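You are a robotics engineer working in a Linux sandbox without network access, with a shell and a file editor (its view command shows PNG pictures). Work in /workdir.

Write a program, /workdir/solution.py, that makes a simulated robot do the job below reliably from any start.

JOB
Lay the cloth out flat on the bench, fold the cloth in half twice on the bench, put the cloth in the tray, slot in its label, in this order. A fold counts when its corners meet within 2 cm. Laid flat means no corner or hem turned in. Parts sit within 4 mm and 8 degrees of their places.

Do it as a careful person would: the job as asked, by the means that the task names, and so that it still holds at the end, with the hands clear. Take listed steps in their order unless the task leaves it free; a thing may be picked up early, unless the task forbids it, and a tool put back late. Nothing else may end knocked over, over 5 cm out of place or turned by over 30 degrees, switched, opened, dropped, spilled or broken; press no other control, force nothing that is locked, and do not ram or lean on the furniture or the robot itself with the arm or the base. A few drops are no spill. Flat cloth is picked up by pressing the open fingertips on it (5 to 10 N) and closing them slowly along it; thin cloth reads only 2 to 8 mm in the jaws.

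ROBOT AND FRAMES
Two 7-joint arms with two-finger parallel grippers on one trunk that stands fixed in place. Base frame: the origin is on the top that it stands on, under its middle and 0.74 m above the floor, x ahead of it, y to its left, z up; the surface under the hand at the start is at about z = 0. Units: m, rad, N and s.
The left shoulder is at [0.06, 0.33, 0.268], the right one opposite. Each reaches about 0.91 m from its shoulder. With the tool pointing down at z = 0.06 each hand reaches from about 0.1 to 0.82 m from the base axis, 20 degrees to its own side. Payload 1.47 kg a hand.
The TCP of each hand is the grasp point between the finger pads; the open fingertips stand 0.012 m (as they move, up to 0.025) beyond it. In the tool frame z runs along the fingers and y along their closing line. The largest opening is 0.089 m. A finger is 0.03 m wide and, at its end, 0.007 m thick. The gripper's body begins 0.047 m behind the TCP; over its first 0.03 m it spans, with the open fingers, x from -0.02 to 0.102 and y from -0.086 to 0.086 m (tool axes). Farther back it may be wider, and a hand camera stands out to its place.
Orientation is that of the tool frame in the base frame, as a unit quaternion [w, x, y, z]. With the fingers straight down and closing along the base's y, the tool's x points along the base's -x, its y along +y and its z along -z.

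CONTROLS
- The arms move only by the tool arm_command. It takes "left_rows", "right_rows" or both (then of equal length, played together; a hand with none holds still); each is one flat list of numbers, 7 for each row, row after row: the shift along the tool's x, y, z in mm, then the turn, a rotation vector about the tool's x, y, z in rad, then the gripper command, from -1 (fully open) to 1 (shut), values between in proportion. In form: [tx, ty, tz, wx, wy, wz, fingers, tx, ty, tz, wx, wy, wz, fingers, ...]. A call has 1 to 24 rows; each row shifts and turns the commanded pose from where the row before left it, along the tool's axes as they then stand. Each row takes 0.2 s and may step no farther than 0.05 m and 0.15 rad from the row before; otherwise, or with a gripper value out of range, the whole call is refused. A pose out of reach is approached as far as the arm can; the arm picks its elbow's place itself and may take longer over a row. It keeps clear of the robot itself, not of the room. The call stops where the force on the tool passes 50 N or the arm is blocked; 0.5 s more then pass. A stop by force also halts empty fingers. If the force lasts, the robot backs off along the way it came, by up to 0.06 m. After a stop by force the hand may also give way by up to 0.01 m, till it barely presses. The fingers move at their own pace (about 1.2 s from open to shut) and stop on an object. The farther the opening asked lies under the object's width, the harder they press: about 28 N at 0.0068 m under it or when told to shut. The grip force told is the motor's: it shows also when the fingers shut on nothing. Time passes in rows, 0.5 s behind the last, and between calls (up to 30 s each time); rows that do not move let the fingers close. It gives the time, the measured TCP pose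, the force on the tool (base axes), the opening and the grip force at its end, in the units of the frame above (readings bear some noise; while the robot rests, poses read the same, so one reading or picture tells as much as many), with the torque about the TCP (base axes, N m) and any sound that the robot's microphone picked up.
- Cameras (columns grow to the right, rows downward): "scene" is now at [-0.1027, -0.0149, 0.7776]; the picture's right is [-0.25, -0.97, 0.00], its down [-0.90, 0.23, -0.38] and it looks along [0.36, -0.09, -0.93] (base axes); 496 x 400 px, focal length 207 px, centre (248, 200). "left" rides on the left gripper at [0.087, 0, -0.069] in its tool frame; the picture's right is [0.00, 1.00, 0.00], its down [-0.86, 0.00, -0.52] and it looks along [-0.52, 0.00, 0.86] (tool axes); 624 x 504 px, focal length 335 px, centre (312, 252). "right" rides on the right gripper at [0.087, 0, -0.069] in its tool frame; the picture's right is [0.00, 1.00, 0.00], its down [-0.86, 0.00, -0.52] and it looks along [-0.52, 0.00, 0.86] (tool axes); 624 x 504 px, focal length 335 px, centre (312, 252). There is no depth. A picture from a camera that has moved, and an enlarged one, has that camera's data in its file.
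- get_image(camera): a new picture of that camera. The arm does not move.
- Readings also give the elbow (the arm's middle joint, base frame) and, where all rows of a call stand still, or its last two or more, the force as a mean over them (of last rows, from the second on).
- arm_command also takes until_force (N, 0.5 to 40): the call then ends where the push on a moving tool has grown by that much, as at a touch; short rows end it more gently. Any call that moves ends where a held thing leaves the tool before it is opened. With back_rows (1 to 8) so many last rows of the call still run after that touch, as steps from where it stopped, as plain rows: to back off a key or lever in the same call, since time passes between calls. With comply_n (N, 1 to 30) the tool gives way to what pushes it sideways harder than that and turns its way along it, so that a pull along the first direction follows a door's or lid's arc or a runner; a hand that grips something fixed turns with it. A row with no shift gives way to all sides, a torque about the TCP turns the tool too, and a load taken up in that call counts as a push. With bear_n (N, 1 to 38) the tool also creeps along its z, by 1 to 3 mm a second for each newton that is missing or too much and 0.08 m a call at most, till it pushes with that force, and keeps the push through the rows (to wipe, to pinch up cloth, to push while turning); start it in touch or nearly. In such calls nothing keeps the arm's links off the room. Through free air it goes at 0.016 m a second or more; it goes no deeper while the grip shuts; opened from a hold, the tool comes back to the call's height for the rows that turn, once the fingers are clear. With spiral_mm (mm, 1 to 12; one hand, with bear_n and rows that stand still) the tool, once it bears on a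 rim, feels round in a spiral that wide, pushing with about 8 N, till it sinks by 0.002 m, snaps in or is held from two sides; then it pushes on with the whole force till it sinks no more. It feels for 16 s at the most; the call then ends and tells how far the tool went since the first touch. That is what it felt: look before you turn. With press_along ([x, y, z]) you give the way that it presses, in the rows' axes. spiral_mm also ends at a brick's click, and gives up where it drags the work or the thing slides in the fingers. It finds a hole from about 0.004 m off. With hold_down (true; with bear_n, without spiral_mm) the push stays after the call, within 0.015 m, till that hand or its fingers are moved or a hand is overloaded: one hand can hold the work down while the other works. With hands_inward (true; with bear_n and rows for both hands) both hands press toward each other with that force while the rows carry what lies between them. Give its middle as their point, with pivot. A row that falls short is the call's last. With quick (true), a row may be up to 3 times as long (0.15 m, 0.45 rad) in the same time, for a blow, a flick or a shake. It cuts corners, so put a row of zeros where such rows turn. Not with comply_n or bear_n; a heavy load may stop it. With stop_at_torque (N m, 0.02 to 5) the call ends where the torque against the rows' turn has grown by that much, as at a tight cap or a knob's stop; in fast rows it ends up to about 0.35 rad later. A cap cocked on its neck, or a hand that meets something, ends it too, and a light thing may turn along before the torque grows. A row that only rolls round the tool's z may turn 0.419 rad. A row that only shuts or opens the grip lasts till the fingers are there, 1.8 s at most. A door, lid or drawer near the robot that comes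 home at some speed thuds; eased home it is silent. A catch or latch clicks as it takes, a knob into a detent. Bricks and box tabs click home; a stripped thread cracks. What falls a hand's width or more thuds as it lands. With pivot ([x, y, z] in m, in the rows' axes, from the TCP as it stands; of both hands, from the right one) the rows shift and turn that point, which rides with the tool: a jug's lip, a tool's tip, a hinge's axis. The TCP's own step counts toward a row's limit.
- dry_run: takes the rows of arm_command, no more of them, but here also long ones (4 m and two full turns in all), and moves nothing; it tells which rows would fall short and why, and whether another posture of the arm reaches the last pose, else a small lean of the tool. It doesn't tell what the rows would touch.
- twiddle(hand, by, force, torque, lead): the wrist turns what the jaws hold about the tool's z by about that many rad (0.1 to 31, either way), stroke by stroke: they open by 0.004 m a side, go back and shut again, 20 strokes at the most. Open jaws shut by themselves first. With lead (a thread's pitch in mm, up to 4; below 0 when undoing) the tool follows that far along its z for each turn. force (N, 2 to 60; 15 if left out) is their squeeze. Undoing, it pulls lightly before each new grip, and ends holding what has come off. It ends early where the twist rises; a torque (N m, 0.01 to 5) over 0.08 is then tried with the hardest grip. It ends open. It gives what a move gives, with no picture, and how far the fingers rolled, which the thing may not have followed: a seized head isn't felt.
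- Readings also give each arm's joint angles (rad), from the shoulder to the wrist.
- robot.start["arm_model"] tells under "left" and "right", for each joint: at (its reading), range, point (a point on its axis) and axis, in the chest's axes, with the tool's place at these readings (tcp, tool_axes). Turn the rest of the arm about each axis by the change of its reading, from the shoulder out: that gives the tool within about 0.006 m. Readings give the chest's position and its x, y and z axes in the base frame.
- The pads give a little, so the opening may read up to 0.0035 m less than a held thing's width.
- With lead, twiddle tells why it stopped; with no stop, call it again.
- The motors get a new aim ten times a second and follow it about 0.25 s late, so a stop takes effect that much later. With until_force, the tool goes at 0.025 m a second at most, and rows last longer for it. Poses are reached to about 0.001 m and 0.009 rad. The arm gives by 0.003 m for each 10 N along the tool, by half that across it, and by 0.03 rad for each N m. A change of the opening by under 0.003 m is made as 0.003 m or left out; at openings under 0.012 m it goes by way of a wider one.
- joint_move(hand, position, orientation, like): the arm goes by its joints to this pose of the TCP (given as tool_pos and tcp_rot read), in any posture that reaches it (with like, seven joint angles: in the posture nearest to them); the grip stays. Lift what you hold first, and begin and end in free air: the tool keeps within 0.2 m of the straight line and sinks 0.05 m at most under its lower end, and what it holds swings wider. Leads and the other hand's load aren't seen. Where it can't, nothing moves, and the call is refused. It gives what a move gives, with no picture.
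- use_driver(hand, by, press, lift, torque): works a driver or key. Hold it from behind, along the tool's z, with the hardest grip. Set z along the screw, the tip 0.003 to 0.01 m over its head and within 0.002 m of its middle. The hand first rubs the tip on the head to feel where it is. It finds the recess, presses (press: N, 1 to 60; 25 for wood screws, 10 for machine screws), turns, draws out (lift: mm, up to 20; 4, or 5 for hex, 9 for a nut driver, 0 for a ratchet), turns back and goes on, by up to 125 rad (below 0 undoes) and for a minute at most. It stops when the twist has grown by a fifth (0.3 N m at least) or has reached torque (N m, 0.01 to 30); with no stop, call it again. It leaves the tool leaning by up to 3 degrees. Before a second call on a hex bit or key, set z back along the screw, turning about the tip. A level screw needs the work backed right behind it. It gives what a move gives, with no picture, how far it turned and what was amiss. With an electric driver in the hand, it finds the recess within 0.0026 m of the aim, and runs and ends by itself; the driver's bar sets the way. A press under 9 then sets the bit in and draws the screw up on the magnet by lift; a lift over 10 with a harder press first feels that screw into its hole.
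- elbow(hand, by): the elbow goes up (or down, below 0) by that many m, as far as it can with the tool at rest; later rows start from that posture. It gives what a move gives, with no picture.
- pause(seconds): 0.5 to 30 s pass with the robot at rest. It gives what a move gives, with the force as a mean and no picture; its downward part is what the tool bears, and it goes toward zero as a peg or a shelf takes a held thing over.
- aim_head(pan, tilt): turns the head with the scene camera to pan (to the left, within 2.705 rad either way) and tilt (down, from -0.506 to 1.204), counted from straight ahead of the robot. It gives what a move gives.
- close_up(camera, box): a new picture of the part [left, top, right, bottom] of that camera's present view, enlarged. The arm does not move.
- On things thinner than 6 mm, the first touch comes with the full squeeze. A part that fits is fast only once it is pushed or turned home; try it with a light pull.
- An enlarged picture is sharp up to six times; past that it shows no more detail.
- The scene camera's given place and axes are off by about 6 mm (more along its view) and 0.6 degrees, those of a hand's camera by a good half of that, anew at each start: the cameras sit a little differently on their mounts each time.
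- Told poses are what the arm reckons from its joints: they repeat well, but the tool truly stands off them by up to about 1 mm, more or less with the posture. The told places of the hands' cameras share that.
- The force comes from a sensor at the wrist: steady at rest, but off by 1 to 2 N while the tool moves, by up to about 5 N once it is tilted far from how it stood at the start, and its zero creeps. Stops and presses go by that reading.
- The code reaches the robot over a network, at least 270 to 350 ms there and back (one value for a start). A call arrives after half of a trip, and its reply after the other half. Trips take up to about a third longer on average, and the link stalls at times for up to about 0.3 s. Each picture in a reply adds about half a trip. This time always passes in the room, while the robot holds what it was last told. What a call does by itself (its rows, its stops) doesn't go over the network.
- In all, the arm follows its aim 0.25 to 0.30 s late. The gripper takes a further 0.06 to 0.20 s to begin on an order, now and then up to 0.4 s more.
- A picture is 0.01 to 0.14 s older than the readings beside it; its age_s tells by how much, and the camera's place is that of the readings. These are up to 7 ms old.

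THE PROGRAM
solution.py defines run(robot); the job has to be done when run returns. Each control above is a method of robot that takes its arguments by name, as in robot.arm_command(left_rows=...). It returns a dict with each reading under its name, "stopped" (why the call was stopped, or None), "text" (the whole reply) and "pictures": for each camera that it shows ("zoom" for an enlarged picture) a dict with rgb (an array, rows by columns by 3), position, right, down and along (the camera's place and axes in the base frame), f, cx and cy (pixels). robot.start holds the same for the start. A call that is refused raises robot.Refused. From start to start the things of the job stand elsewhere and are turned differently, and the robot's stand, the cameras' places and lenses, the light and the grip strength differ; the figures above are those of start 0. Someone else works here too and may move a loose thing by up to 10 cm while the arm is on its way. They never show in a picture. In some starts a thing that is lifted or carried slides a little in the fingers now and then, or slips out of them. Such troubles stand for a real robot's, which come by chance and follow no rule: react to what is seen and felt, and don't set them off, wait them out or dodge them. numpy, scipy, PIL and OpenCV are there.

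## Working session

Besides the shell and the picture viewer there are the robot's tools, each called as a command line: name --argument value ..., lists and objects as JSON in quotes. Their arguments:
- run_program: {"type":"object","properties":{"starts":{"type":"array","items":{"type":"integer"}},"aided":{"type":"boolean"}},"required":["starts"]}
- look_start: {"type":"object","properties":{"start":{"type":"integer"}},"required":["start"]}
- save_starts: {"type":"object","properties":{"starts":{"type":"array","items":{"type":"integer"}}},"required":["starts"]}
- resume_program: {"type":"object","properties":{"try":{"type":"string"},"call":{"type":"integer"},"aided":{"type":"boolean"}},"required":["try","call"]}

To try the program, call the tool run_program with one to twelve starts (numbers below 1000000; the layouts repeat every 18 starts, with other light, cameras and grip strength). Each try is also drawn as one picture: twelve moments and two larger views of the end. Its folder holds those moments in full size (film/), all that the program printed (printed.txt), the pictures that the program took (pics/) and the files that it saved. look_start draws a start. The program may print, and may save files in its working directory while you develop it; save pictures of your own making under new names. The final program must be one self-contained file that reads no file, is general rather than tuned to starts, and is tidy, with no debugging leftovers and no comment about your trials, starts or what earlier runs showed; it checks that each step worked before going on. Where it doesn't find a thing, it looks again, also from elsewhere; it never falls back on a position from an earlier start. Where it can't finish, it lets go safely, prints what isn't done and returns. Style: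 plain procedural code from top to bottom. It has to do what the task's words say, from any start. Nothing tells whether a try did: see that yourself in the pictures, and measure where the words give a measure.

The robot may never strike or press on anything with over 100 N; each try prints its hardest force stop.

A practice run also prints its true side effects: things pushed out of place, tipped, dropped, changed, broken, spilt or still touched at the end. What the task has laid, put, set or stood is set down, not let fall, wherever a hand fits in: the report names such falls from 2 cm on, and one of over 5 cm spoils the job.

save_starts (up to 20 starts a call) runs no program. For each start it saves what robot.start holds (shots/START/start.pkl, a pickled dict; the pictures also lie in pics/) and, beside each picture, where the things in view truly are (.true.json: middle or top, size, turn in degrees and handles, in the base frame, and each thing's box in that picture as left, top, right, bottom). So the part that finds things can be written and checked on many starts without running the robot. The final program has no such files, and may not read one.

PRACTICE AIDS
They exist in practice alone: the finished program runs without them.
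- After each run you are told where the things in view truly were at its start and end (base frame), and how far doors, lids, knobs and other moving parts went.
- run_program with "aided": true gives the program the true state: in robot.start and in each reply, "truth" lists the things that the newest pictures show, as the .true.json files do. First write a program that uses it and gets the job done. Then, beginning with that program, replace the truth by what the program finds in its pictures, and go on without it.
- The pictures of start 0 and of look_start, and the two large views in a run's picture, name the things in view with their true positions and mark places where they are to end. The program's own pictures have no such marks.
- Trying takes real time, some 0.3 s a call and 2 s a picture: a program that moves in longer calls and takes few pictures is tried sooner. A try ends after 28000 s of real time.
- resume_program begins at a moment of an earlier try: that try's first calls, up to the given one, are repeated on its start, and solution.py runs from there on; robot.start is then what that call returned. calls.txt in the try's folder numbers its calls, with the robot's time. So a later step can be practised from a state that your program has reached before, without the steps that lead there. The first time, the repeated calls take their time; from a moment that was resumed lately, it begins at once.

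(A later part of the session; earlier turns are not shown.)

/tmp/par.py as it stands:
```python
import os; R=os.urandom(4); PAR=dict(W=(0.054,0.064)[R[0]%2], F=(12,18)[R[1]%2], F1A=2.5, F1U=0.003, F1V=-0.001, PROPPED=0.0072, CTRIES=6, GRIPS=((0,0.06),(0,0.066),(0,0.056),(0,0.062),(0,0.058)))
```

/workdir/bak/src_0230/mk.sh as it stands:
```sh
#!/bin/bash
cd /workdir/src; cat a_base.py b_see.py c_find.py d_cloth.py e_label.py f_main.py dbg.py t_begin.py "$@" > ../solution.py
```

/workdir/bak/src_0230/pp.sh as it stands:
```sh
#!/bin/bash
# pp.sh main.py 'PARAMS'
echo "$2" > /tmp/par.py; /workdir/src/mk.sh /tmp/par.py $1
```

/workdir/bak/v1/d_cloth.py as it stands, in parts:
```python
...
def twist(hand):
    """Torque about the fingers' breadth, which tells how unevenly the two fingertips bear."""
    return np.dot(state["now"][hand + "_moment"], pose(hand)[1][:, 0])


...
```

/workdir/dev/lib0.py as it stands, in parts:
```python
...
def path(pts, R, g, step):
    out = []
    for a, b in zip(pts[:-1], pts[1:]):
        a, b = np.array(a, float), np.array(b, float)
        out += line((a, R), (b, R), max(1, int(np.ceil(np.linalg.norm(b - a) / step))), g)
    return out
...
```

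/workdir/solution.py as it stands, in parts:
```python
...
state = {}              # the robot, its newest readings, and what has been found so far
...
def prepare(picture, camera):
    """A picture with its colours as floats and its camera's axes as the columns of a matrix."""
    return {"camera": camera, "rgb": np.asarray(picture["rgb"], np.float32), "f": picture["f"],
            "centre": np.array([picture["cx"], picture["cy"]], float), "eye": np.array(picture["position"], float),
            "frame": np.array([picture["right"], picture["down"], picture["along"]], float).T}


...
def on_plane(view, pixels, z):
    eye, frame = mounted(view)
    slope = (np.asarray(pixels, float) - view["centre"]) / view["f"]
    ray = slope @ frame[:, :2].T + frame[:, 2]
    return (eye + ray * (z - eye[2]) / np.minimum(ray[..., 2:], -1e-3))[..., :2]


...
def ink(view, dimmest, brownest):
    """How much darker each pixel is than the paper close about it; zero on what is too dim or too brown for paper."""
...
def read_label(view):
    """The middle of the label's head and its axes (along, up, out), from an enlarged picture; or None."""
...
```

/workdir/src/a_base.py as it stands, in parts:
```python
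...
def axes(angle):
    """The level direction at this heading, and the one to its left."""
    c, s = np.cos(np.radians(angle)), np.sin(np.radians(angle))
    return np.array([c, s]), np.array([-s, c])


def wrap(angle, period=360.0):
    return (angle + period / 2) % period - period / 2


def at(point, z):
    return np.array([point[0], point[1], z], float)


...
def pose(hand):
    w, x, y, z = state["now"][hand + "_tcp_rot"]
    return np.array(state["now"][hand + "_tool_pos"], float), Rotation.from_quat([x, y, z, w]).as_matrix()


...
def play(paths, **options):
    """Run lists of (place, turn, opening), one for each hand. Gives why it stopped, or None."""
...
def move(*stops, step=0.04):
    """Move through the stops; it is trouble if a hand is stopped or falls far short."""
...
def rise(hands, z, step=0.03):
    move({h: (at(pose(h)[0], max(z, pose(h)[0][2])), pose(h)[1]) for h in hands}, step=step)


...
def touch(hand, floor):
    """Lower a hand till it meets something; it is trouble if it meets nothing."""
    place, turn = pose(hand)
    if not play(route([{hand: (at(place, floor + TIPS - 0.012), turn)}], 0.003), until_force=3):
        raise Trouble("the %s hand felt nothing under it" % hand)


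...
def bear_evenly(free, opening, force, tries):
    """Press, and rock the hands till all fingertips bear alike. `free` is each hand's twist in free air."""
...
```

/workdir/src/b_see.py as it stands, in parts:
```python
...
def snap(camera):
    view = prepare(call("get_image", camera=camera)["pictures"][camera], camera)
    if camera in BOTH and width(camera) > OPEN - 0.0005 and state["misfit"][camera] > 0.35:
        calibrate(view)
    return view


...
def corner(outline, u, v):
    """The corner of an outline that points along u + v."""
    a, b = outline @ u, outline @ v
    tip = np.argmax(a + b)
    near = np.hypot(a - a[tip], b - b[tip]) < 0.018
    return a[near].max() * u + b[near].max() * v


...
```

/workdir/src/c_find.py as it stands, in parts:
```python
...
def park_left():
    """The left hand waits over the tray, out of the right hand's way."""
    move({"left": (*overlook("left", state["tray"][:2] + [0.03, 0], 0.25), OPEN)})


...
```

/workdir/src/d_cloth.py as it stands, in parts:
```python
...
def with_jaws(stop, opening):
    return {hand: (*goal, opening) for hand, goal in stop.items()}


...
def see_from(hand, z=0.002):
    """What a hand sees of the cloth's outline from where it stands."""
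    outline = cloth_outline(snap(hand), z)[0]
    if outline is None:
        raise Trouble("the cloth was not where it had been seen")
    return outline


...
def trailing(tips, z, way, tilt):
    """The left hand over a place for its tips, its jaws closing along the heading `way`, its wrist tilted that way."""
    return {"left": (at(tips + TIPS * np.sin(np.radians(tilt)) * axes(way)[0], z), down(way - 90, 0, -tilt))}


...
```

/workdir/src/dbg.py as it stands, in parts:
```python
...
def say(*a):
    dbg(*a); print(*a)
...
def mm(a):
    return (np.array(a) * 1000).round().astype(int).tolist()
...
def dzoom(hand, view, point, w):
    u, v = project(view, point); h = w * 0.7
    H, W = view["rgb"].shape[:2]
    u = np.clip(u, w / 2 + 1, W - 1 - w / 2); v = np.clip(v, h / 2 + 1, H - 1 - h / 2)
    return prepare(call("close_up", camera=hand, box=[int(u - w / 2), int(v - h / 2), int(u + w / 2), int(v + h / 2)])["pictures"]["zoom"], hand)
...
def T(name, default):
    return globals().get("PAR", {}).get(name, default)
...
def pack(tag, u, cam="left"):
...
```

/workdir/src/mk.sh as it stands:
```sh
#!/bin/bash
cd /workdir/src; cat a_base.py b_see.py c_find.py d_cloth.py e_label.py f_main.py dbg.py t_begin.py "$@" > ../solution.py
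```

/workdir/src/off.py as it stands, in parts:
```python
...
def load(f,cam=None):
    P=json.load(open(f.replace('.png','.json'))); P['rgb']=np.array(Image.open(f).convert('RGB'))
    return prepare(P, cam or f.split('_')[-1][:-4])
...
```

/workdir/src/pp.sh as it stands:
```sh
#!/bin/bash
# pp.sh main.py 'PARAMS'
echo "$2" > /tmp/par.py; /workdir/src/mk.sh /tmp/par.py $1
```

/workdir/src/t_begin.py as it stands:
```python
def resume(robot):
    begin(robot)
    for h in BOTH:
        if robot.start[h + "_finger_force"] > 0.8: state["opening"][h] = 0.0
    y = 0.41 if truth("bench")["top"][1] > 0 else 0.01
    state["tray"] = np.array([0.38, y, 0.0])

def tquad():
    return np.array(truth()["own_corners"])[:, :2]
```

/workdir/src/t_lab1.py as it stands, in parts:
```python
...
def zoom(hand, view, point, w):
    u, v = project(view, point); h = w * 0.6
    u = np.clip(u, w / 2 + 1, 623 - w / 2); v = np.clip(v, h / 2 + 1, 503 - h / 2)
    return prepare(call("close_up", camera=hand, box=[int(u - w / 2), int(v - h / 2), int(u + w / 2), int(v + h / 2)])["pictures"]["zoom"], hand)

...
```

View /tmp/m.png

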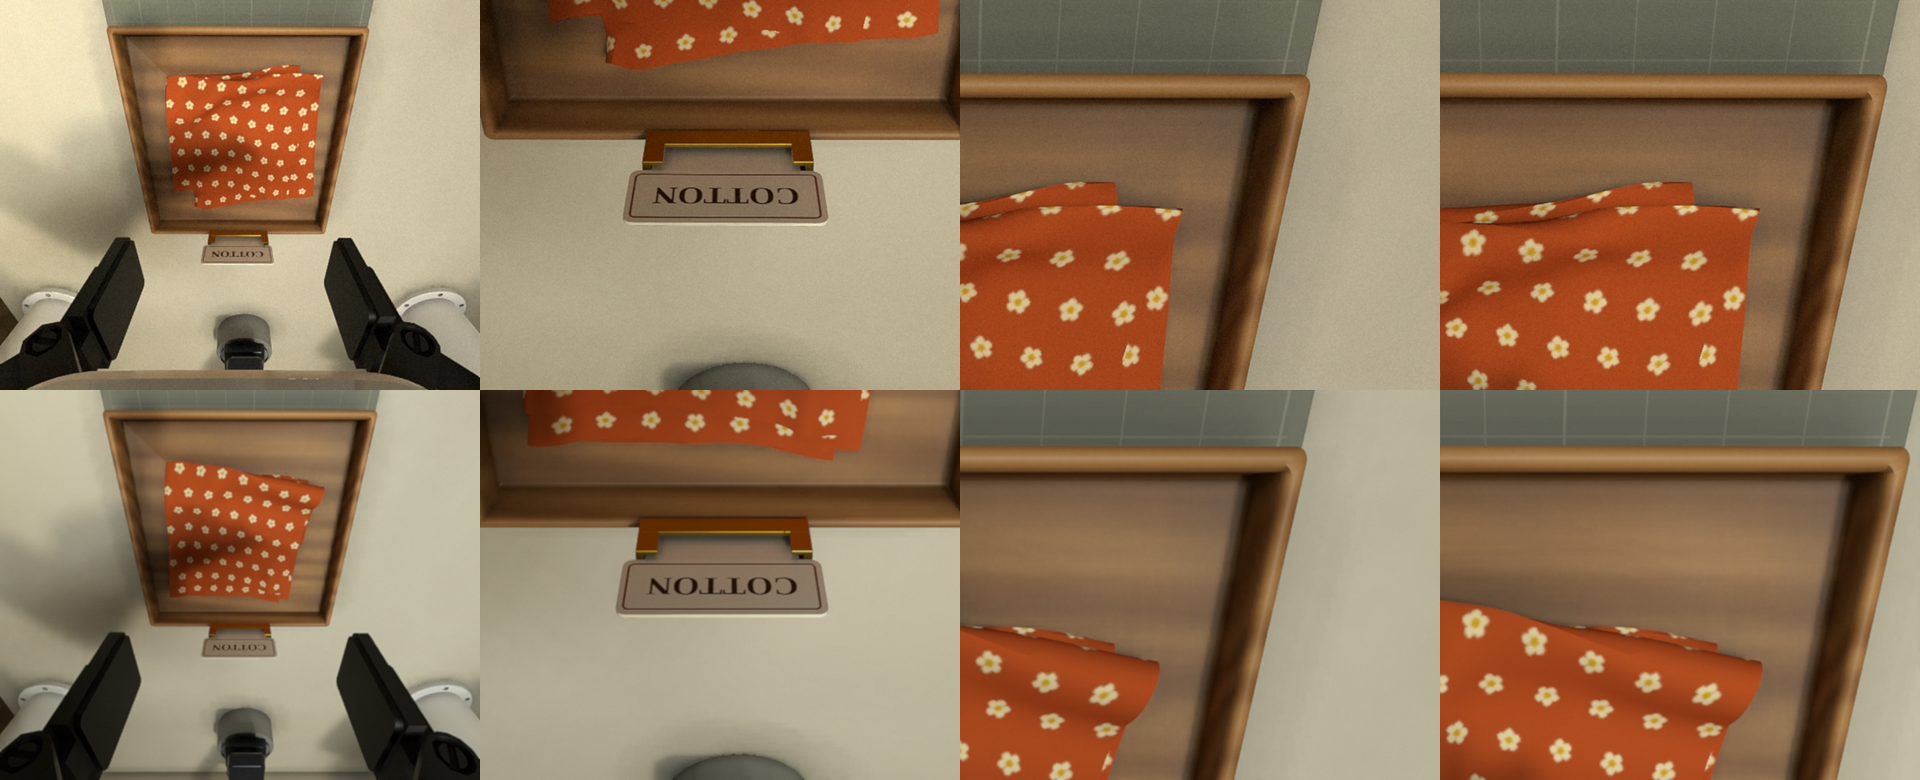

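View /workdir/runs/208_start142/film.png

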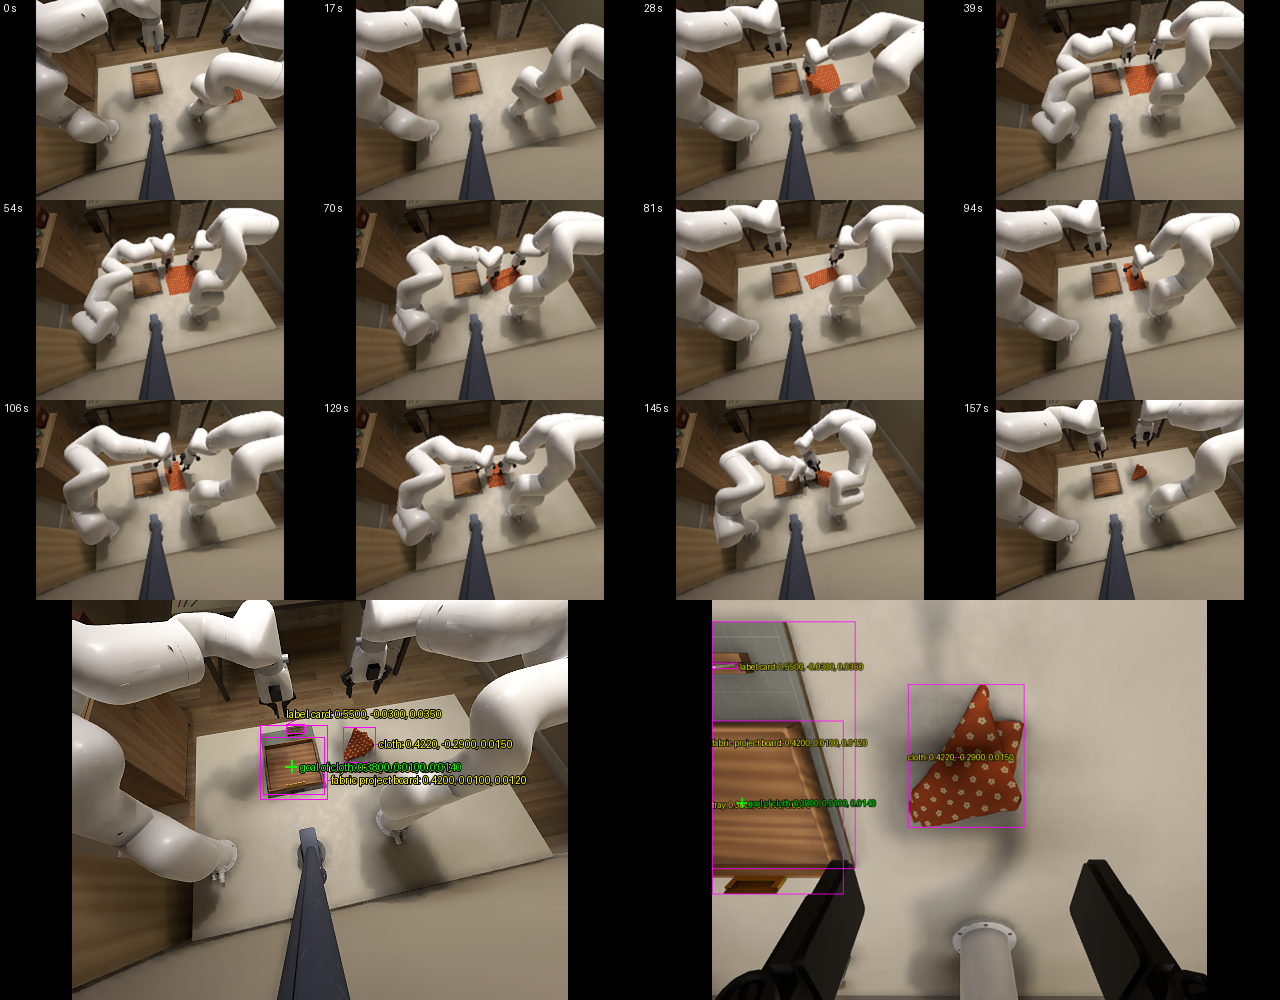

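```bash
cd /workdir/src; cat off.py; tail -8 ../runs/208_start142/log.txt | cut -c1-200; cat > /tmp/o.py <<'E'
import sys; sys.path.insert(0,'/workdir')
import solution as S, numpy as np, json, cv2, glob
from PIL import Image
S.state.update(now={"time":0},mount={c:np.zeros(6) for c in ("left","right","scene")})
S.dbg=lambda *a: print(*a)
for s in (112,115,113):
    f=sorted(glob.glob(f'/workdir/runs/206_start{s}/pics/*zoom.png'))[0]
    j=json.load(open(f[:-4]+'.json')); j['rgb']=np.array(Image.open(f).convert('RGB'))
    v=S.prepare(j,'left')
    for level in (0.15,0.25):
        found,nest=cv2.findContours((S.ink(v,15,0.0)>level).astype(np.uint8),cv2.RETR_CCOMP,cv2.CHAIN_APPROX_NONE)
        for k,r in enumerate(found):
            if len(r)>300:
                print(s,level,len(r),nest[0,k,3],np.round(cv2.minAreaRect((S.on_plane(v,r[:,0],0.02)*1000).astype(np.float32))[1]))
    print(S.read_label(v) is not None)
    cv2.imwrite(f'/tmp/ink{s}.png',np.clip(S.ink(v,15,0.0)*800,0,255).astype(np.uint8))
E
cd /tmp; python3 o.py
```

```text
import json, glob, time, pickle, re
from PIL import Image
for f in ('a_base','b_see','dbg'): exec(open('/workdir/src/%s.py'%f).read())
np.set_printoptions(precision=3,suppress=True,linewidth=200)
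class Rb: pass
rb=Rb(); rb.start=pickle.load(open('/workdir/shots/0/start.pkl','rb'))
def reset():
    state.update(robot=rb, now={'time':0}, mount={c: np.zeros(6) for c in ("left","right","scene")}, misfit={h:1.5 for h in BOTH})
reset()
def load(f,cam=None):
    P=json.load(open(f.replace('.png','.json'))); P['rgb']=np.array(Image.open(f).convert('RGB'))
    return prepare(P, cam or f.split('_')[-1][:-4])
def true_corners(d,tag):
    l=[l for l in open(d+'/printed.txt') if 'TRUE '+tag in l][-1]
    return np.array(eval(re.search(r'\[\[.*\]\]',l).group(0)))/1000
[118] uneven [ 0.04 -0.54]
[120] uneven [ 0.27 -0.14]
[129] ridge [4, 3] 0 60
[132] short left [ 0.4114 -0.1916  0.185 ] [-0.0007  0.0028 -0.0094]
[155] calibrate right [-3.2 -2.3  4.5 -3.9  0.1  1. ] 0.45
[157] seen [[480, -362], [529, -305], [356, -199], [326, -265]] [75, 203, 73, 182] 0.0160
[157]   TRUE not flat open 0.18 top 0.050 [[387, -308, 1], [386, -314, 4], [371, -314, 1], [386, -315, 1]] sides [7, 15, 15, 7] max 17
[157] not flat [75, 203, 73, 182] 0.0160
112 0.15 375 -1 [71.  1.]
112 0.15 765 -1 [99. 31.]
112 0.15 342 -1 [61.  5.]
112 0.25 372 -1 [27. 56.]
112 0.25 314 -1 [44. 26.]
112 0.25 333 -1 [60.  4.]
False
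115 0.15 354 -1 [68.  1.]
115 0.15 752 -1 [104.  32.]
115 0.15 346 -1 [61.  5.]
False
113 0.15 595 -1 [ 31. 100.]
113 0.15 576 12 [29. 97.]
113 0.15 342 -1 [60.  5.]
113 0.25 721 -1 [ 30. 100.]
113 0.25 327 -1 [59.  4.]
label 0.10 [270, 13, 69] [ 112. -271.  -22.] [-0.02 -0.38]
True
```

```bash
cd /workdir/src; python3 - <<'E'
p='d_cloth.py'; s=open(p).read()
s+='''

def square_up():
    """Where a lower ply trails behind the top one, press on both and close the fingers by as much as it trails."""
    facing = 90 + wrap(state["tray"][2], 90)
    u, v = axes(facing)
    for _ in range(T("PATS", 2)):
        tip = corner(see_from("left", 0.016), -u, v)
        lag = (state["tray"][:2] - tip) @ u - T("TRAIL", 0.063)
        say("lag", mm(lag), mm(tip))  #DBG
        if lag < T("LAG", 0.007):
            return
        way = facing - T("SKEW", 15)
        along, left = axes(way)
        span = T("SPAN", 0.055)
        tips = tip + (T("ON", 0.009) + span / 2) * along - T("IN", 0.011) * left
        move(*[with_jaws(trailing(tips, z, way, -T("PT", 2)), span) for z in (0.11, 0.056)], step=0.03)
        free = {"left": twist("left")}
        touch("left", 0.012)
        bear_evenly(free, span, T("PF", 6), 3)
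        place, turn = pose("left")
        play({"left": [(place + T("PB", 1) * at(along, 0) * (span - w) / 2, turn, w)
                       for w in [*np.linspace(span, span - min(lag, 0.035), 5)] + [span - min(lag, 0.035)] * 2]}, bear_n=T("PF", 6))
        rise(["left"], 0.08, 0.012)
        park_left()
        pack("patted", u)  #DBG
'''
open(p,'w').write(s)
E
cat > t_pat.py <<'E'


def run(robot):
    resume(robot); print(PAR)
    pack("before", axes(90)[0])
    square_up()
    v = snap("left"); dzoom("left", v, at(tquad().mean(0), 0.02), 200)
E
./pp.sh t_pat.py 'PAR=dict(PATS=1)'; tail -3 ../runs/207_start125/calls.txt | cut -c1-150
```

```text
82 197.2 s arm_command
83 197.6 s get_image
84 198.3 s get_image
```

resume_program --try "207_start125" --call 83 --aided true

```text
start 125: the program ran to its end; ended at 217 s after 13 calls; force stops 0; side effects: none; picture: runs/209_start125/film.png
truly, at the start (base frame, m): cloth middle [0.229, -0.706, 0.006], its own corners [[0.383, -0.78, 0.003], [0.343, -0.575, 0.005], [0.065, -0.658, 0.001], [0.105, -0.789, 0.001]], 59% lying open; bench top [0.225, -0.22, 0.0], turned 90.0 degrees; tray top [0.38, 0.01, 0.014], turned 90.0 degrees; label card middle [0.55, -0.03, 0.035], turned 90.0 degrees; tray middle [0.38, 0.01, 0.037], turned 90.0 degrees; fabric project board middle [0.42, 0.01, 0.012], turned 90.0 degrees
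truly, at the end (base frame, m): cloth middle [0.378, 0.007, 0.018], its own corners [[0.309, -0.051, 0.015], [0.311, -0.053, 0.027], [0.312, -0.071, 0.015], [0.311, -0.059, 0.015]], 27% lying open; bench top [0.225, -0.22, 0.0], turned 90.0 degrees; tray top [0.38, 0.01, 0.014], turned 90.0 degrees; label card middle [0.55, -0.03, 0.035], turned 90.0 degrees; tray middle [0.38, 0.01, 0.037], turned 90.0 degrees; fabric project board middle [0.42, 0.01, 0.012], turned 90.0 degrees
{'PATS': 1}
before   al [5, 10, -16, 2] lat [-1, 0, 3, -2] | outer 5 inner -17 gap 14 rot -2 m 4 MAX 25 top 37
lag 25 [311, -78]
patted   al [8, 5, -12, -1] lat [2, 0, -1, 0] | outer -2 inner -12 gap 13 rot 2 m 1 MAX 22 top 37
```

```bash
cd /workdir/runs; cat 209_start125/log.txt; cat 209_start125/calls.txt | tail -14; ls 209_start125/pics; python3 - <<'E'
from PIL import Image
import glob
d=sorted(glob.glob('/workdir/runs/*'))[-1]
fs=sorted(glob.glob(d+'/pics/*.png'))
W=Image.new('RGB',(1800,600))
a=Image.open(fs[0]).convert('RGB').crop((200,130,420,320)).resize((700,600),Image.LANCZOS); W.paste(a,(0,0))
W.paste(Image.open(fs[-1]).convert('RGB').resize((857,600),Image.LANCZOS),(720,0))
W.save('/tmp/m.png')
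E
```

```text
[198] calibrate left [ 0.3  0.4  1.7  5.4  3.2 -0.6] 0.68
[198] before   al [5, 10, -16, 2] lat [-1, 0, 3, -2] | outer 5 inner -17 gap 14 rot -2 m 4 MAX 25 top 37
[198] calibrate left [ 0.4  0.4  1.7  5.7  2.3 -0.4] 0.67
[198] lag 25 [311, -78]
[206] uneven [-0.64]
[208] uneven [-0.03]
[211] STOP stopped in row 3 (left hand): the held thing left the tool; the commanded pose is now the measured one
[215] calibrate left [0.5 0.2 1.5 3.6 1.9 0.2] 0.58
[215] patted   al [8, 5, -12, -1] lat [2, 0, -1, 0] | outer -2 inner -12 gap 13 rot 2 m 1 MAX 22 top 37
[215] calibrate left [0.5 0.3 1.5 3.9 1.5 0.2] 0.58
83 197.6 s get_image
84 198.3 s get_image
85 199.1 s get_image
86 202.1 s arm_command
87 204.7 s arm_command
88 206.2 s arm_command
89 207.8 s arm_command
90 210.1 s arm_command
91 211.4 s arm_command
92 213.0 s arm_command
93 215.1 s arm_command
94 215.5 s get_image
95 216.2 s get_image
96 216.8 s close_up
108_left.json
108_left.png
109_left.json
109_left.png
110_left.json
110_left.png
121_left.json
121_left.png
122_left.json
122_left.png
123_zoom.json
123_zoom.png
```

View /tmp/m.png

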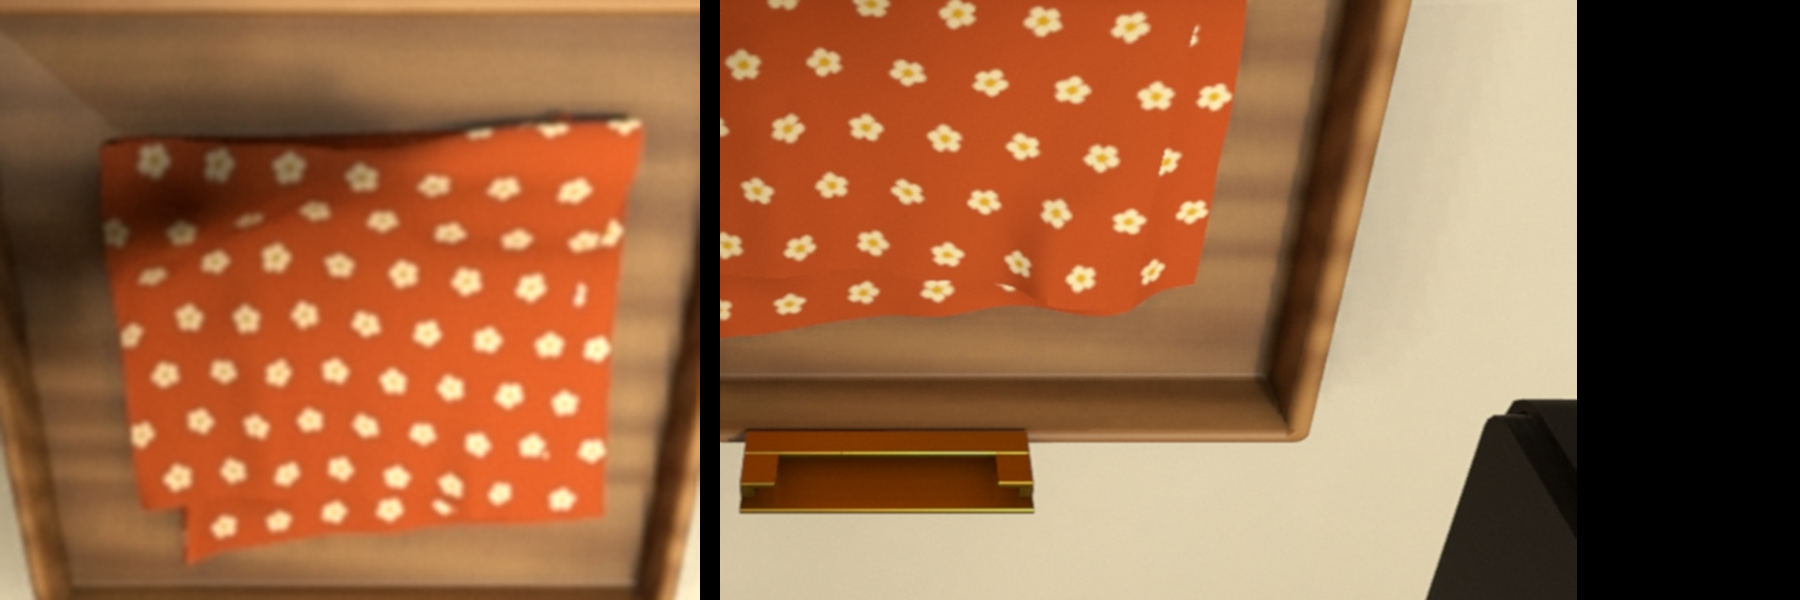

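```bash
cd /workdir/src; ./pp.sh t_pat.py 'PAR=dict(PATS=1, PB=-1, PF=4, TRAIL=0.069, SKEW=0, SPAN=0.06)'
```

```text
(no output)
```

resume_program --try "207_start125" --call 83 --aided true

```text
start 125: the program ran to its end; ended at 216 s after 12 calls; force stops 0; side effects: none; picture: runs/210_start125/film.png
truly, at the start (base frame, m): cloth middle [0.229, -0.706, 0.006], its own corners [[0.383, -0.78, 0.003], [0.343, -0.575, 0.005], [0.065, -0.658, 0.001], [0.105, -0.789, 0.001]], 59% lying open; bench top [0.225, -0.22, 0.0], turned 90.0 degrees; tray top [0.38, 0.01, 0.014], turned 90.0 degrees; label card middle [0.55, -0.03, 0.035], turned 90.0 degrees; tray middle [0.38, 0.01, 0.037], turned 90.0 degrees; fabric project board middle [0.42, 0.01, 0.012], turned 90.0 degrees
truly, at the end (base frame, m): cloth middle [0.377, -0.004, 0.018], its own corners [[0.315, -0.076, 0.015], [0.314, -0.073, 0.021], [0.313, -0.096, 0.015], [0.317, -0.079, 0.015]], 28% lying open; bench top [0.225, -0.22, 0.0], turned 90.0 degrees; tray top [0.38, 0.01, 0.014], turned 90.0 degrees; label card middle [0.55, -0.03, 0.035], turned 90.0 degrees; tray middle [0.38, 0.01, 0.037], turned 90.0 degrees; fabric project board middle [0.42, 0.01, 0.012], turned 90.0 degrees
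{'PATS': 1, 'PB': -1, 'PF': 4, 'TRAIL': 0.069, 'SKEW': 0, 'SPAN': 0.06}
before   al [5, 10, -16, 2] lat [-1, 0, 3, -2] | outer 5 inner -17 gap 14 rot -2 m 4 MAX 25 top 37
lag 19 [310, -78]
patted   al [5, 8, -15, 2] lat [0, 1, 2, -2] | outer 3 inner -17 gap 13 rot -3 m 3 MAX 24 top 37
```

```bash
cd /workdir/runs; cat 210*/log.txt
```

```text
[198] calibrate left [ 0.3  0.4  1.7  5.1  2.7 -0.4] 0.68
[198] before   al [5, 10, -16, 2] lat [-1, 0, 3, -2] | outer 5 inner -17 gap 14 rot -2 m 4 MAX 25 top 37
[198] calibrate left [ 0.3  0.3  1.8  4.6  3.2 -0.6] 0.67
[198] lag 19 [310, -78]
[206] uneven [-0.67]
[208] uneven [-0.33]
[214] calibrate left [ 0.3  0.3  1.7  4.7  3.2 -0.7] 0.67
[214] patted   al [5, 8, -15, 2] lat [0, 1, 2, -2] | outer 3 inner -17 gap 13 rot -3 m 3 MAX 24 top 37
[214] calibrate left [ 0.3  0.3  1.7  4.6  3.  -0.5] 0.66
```

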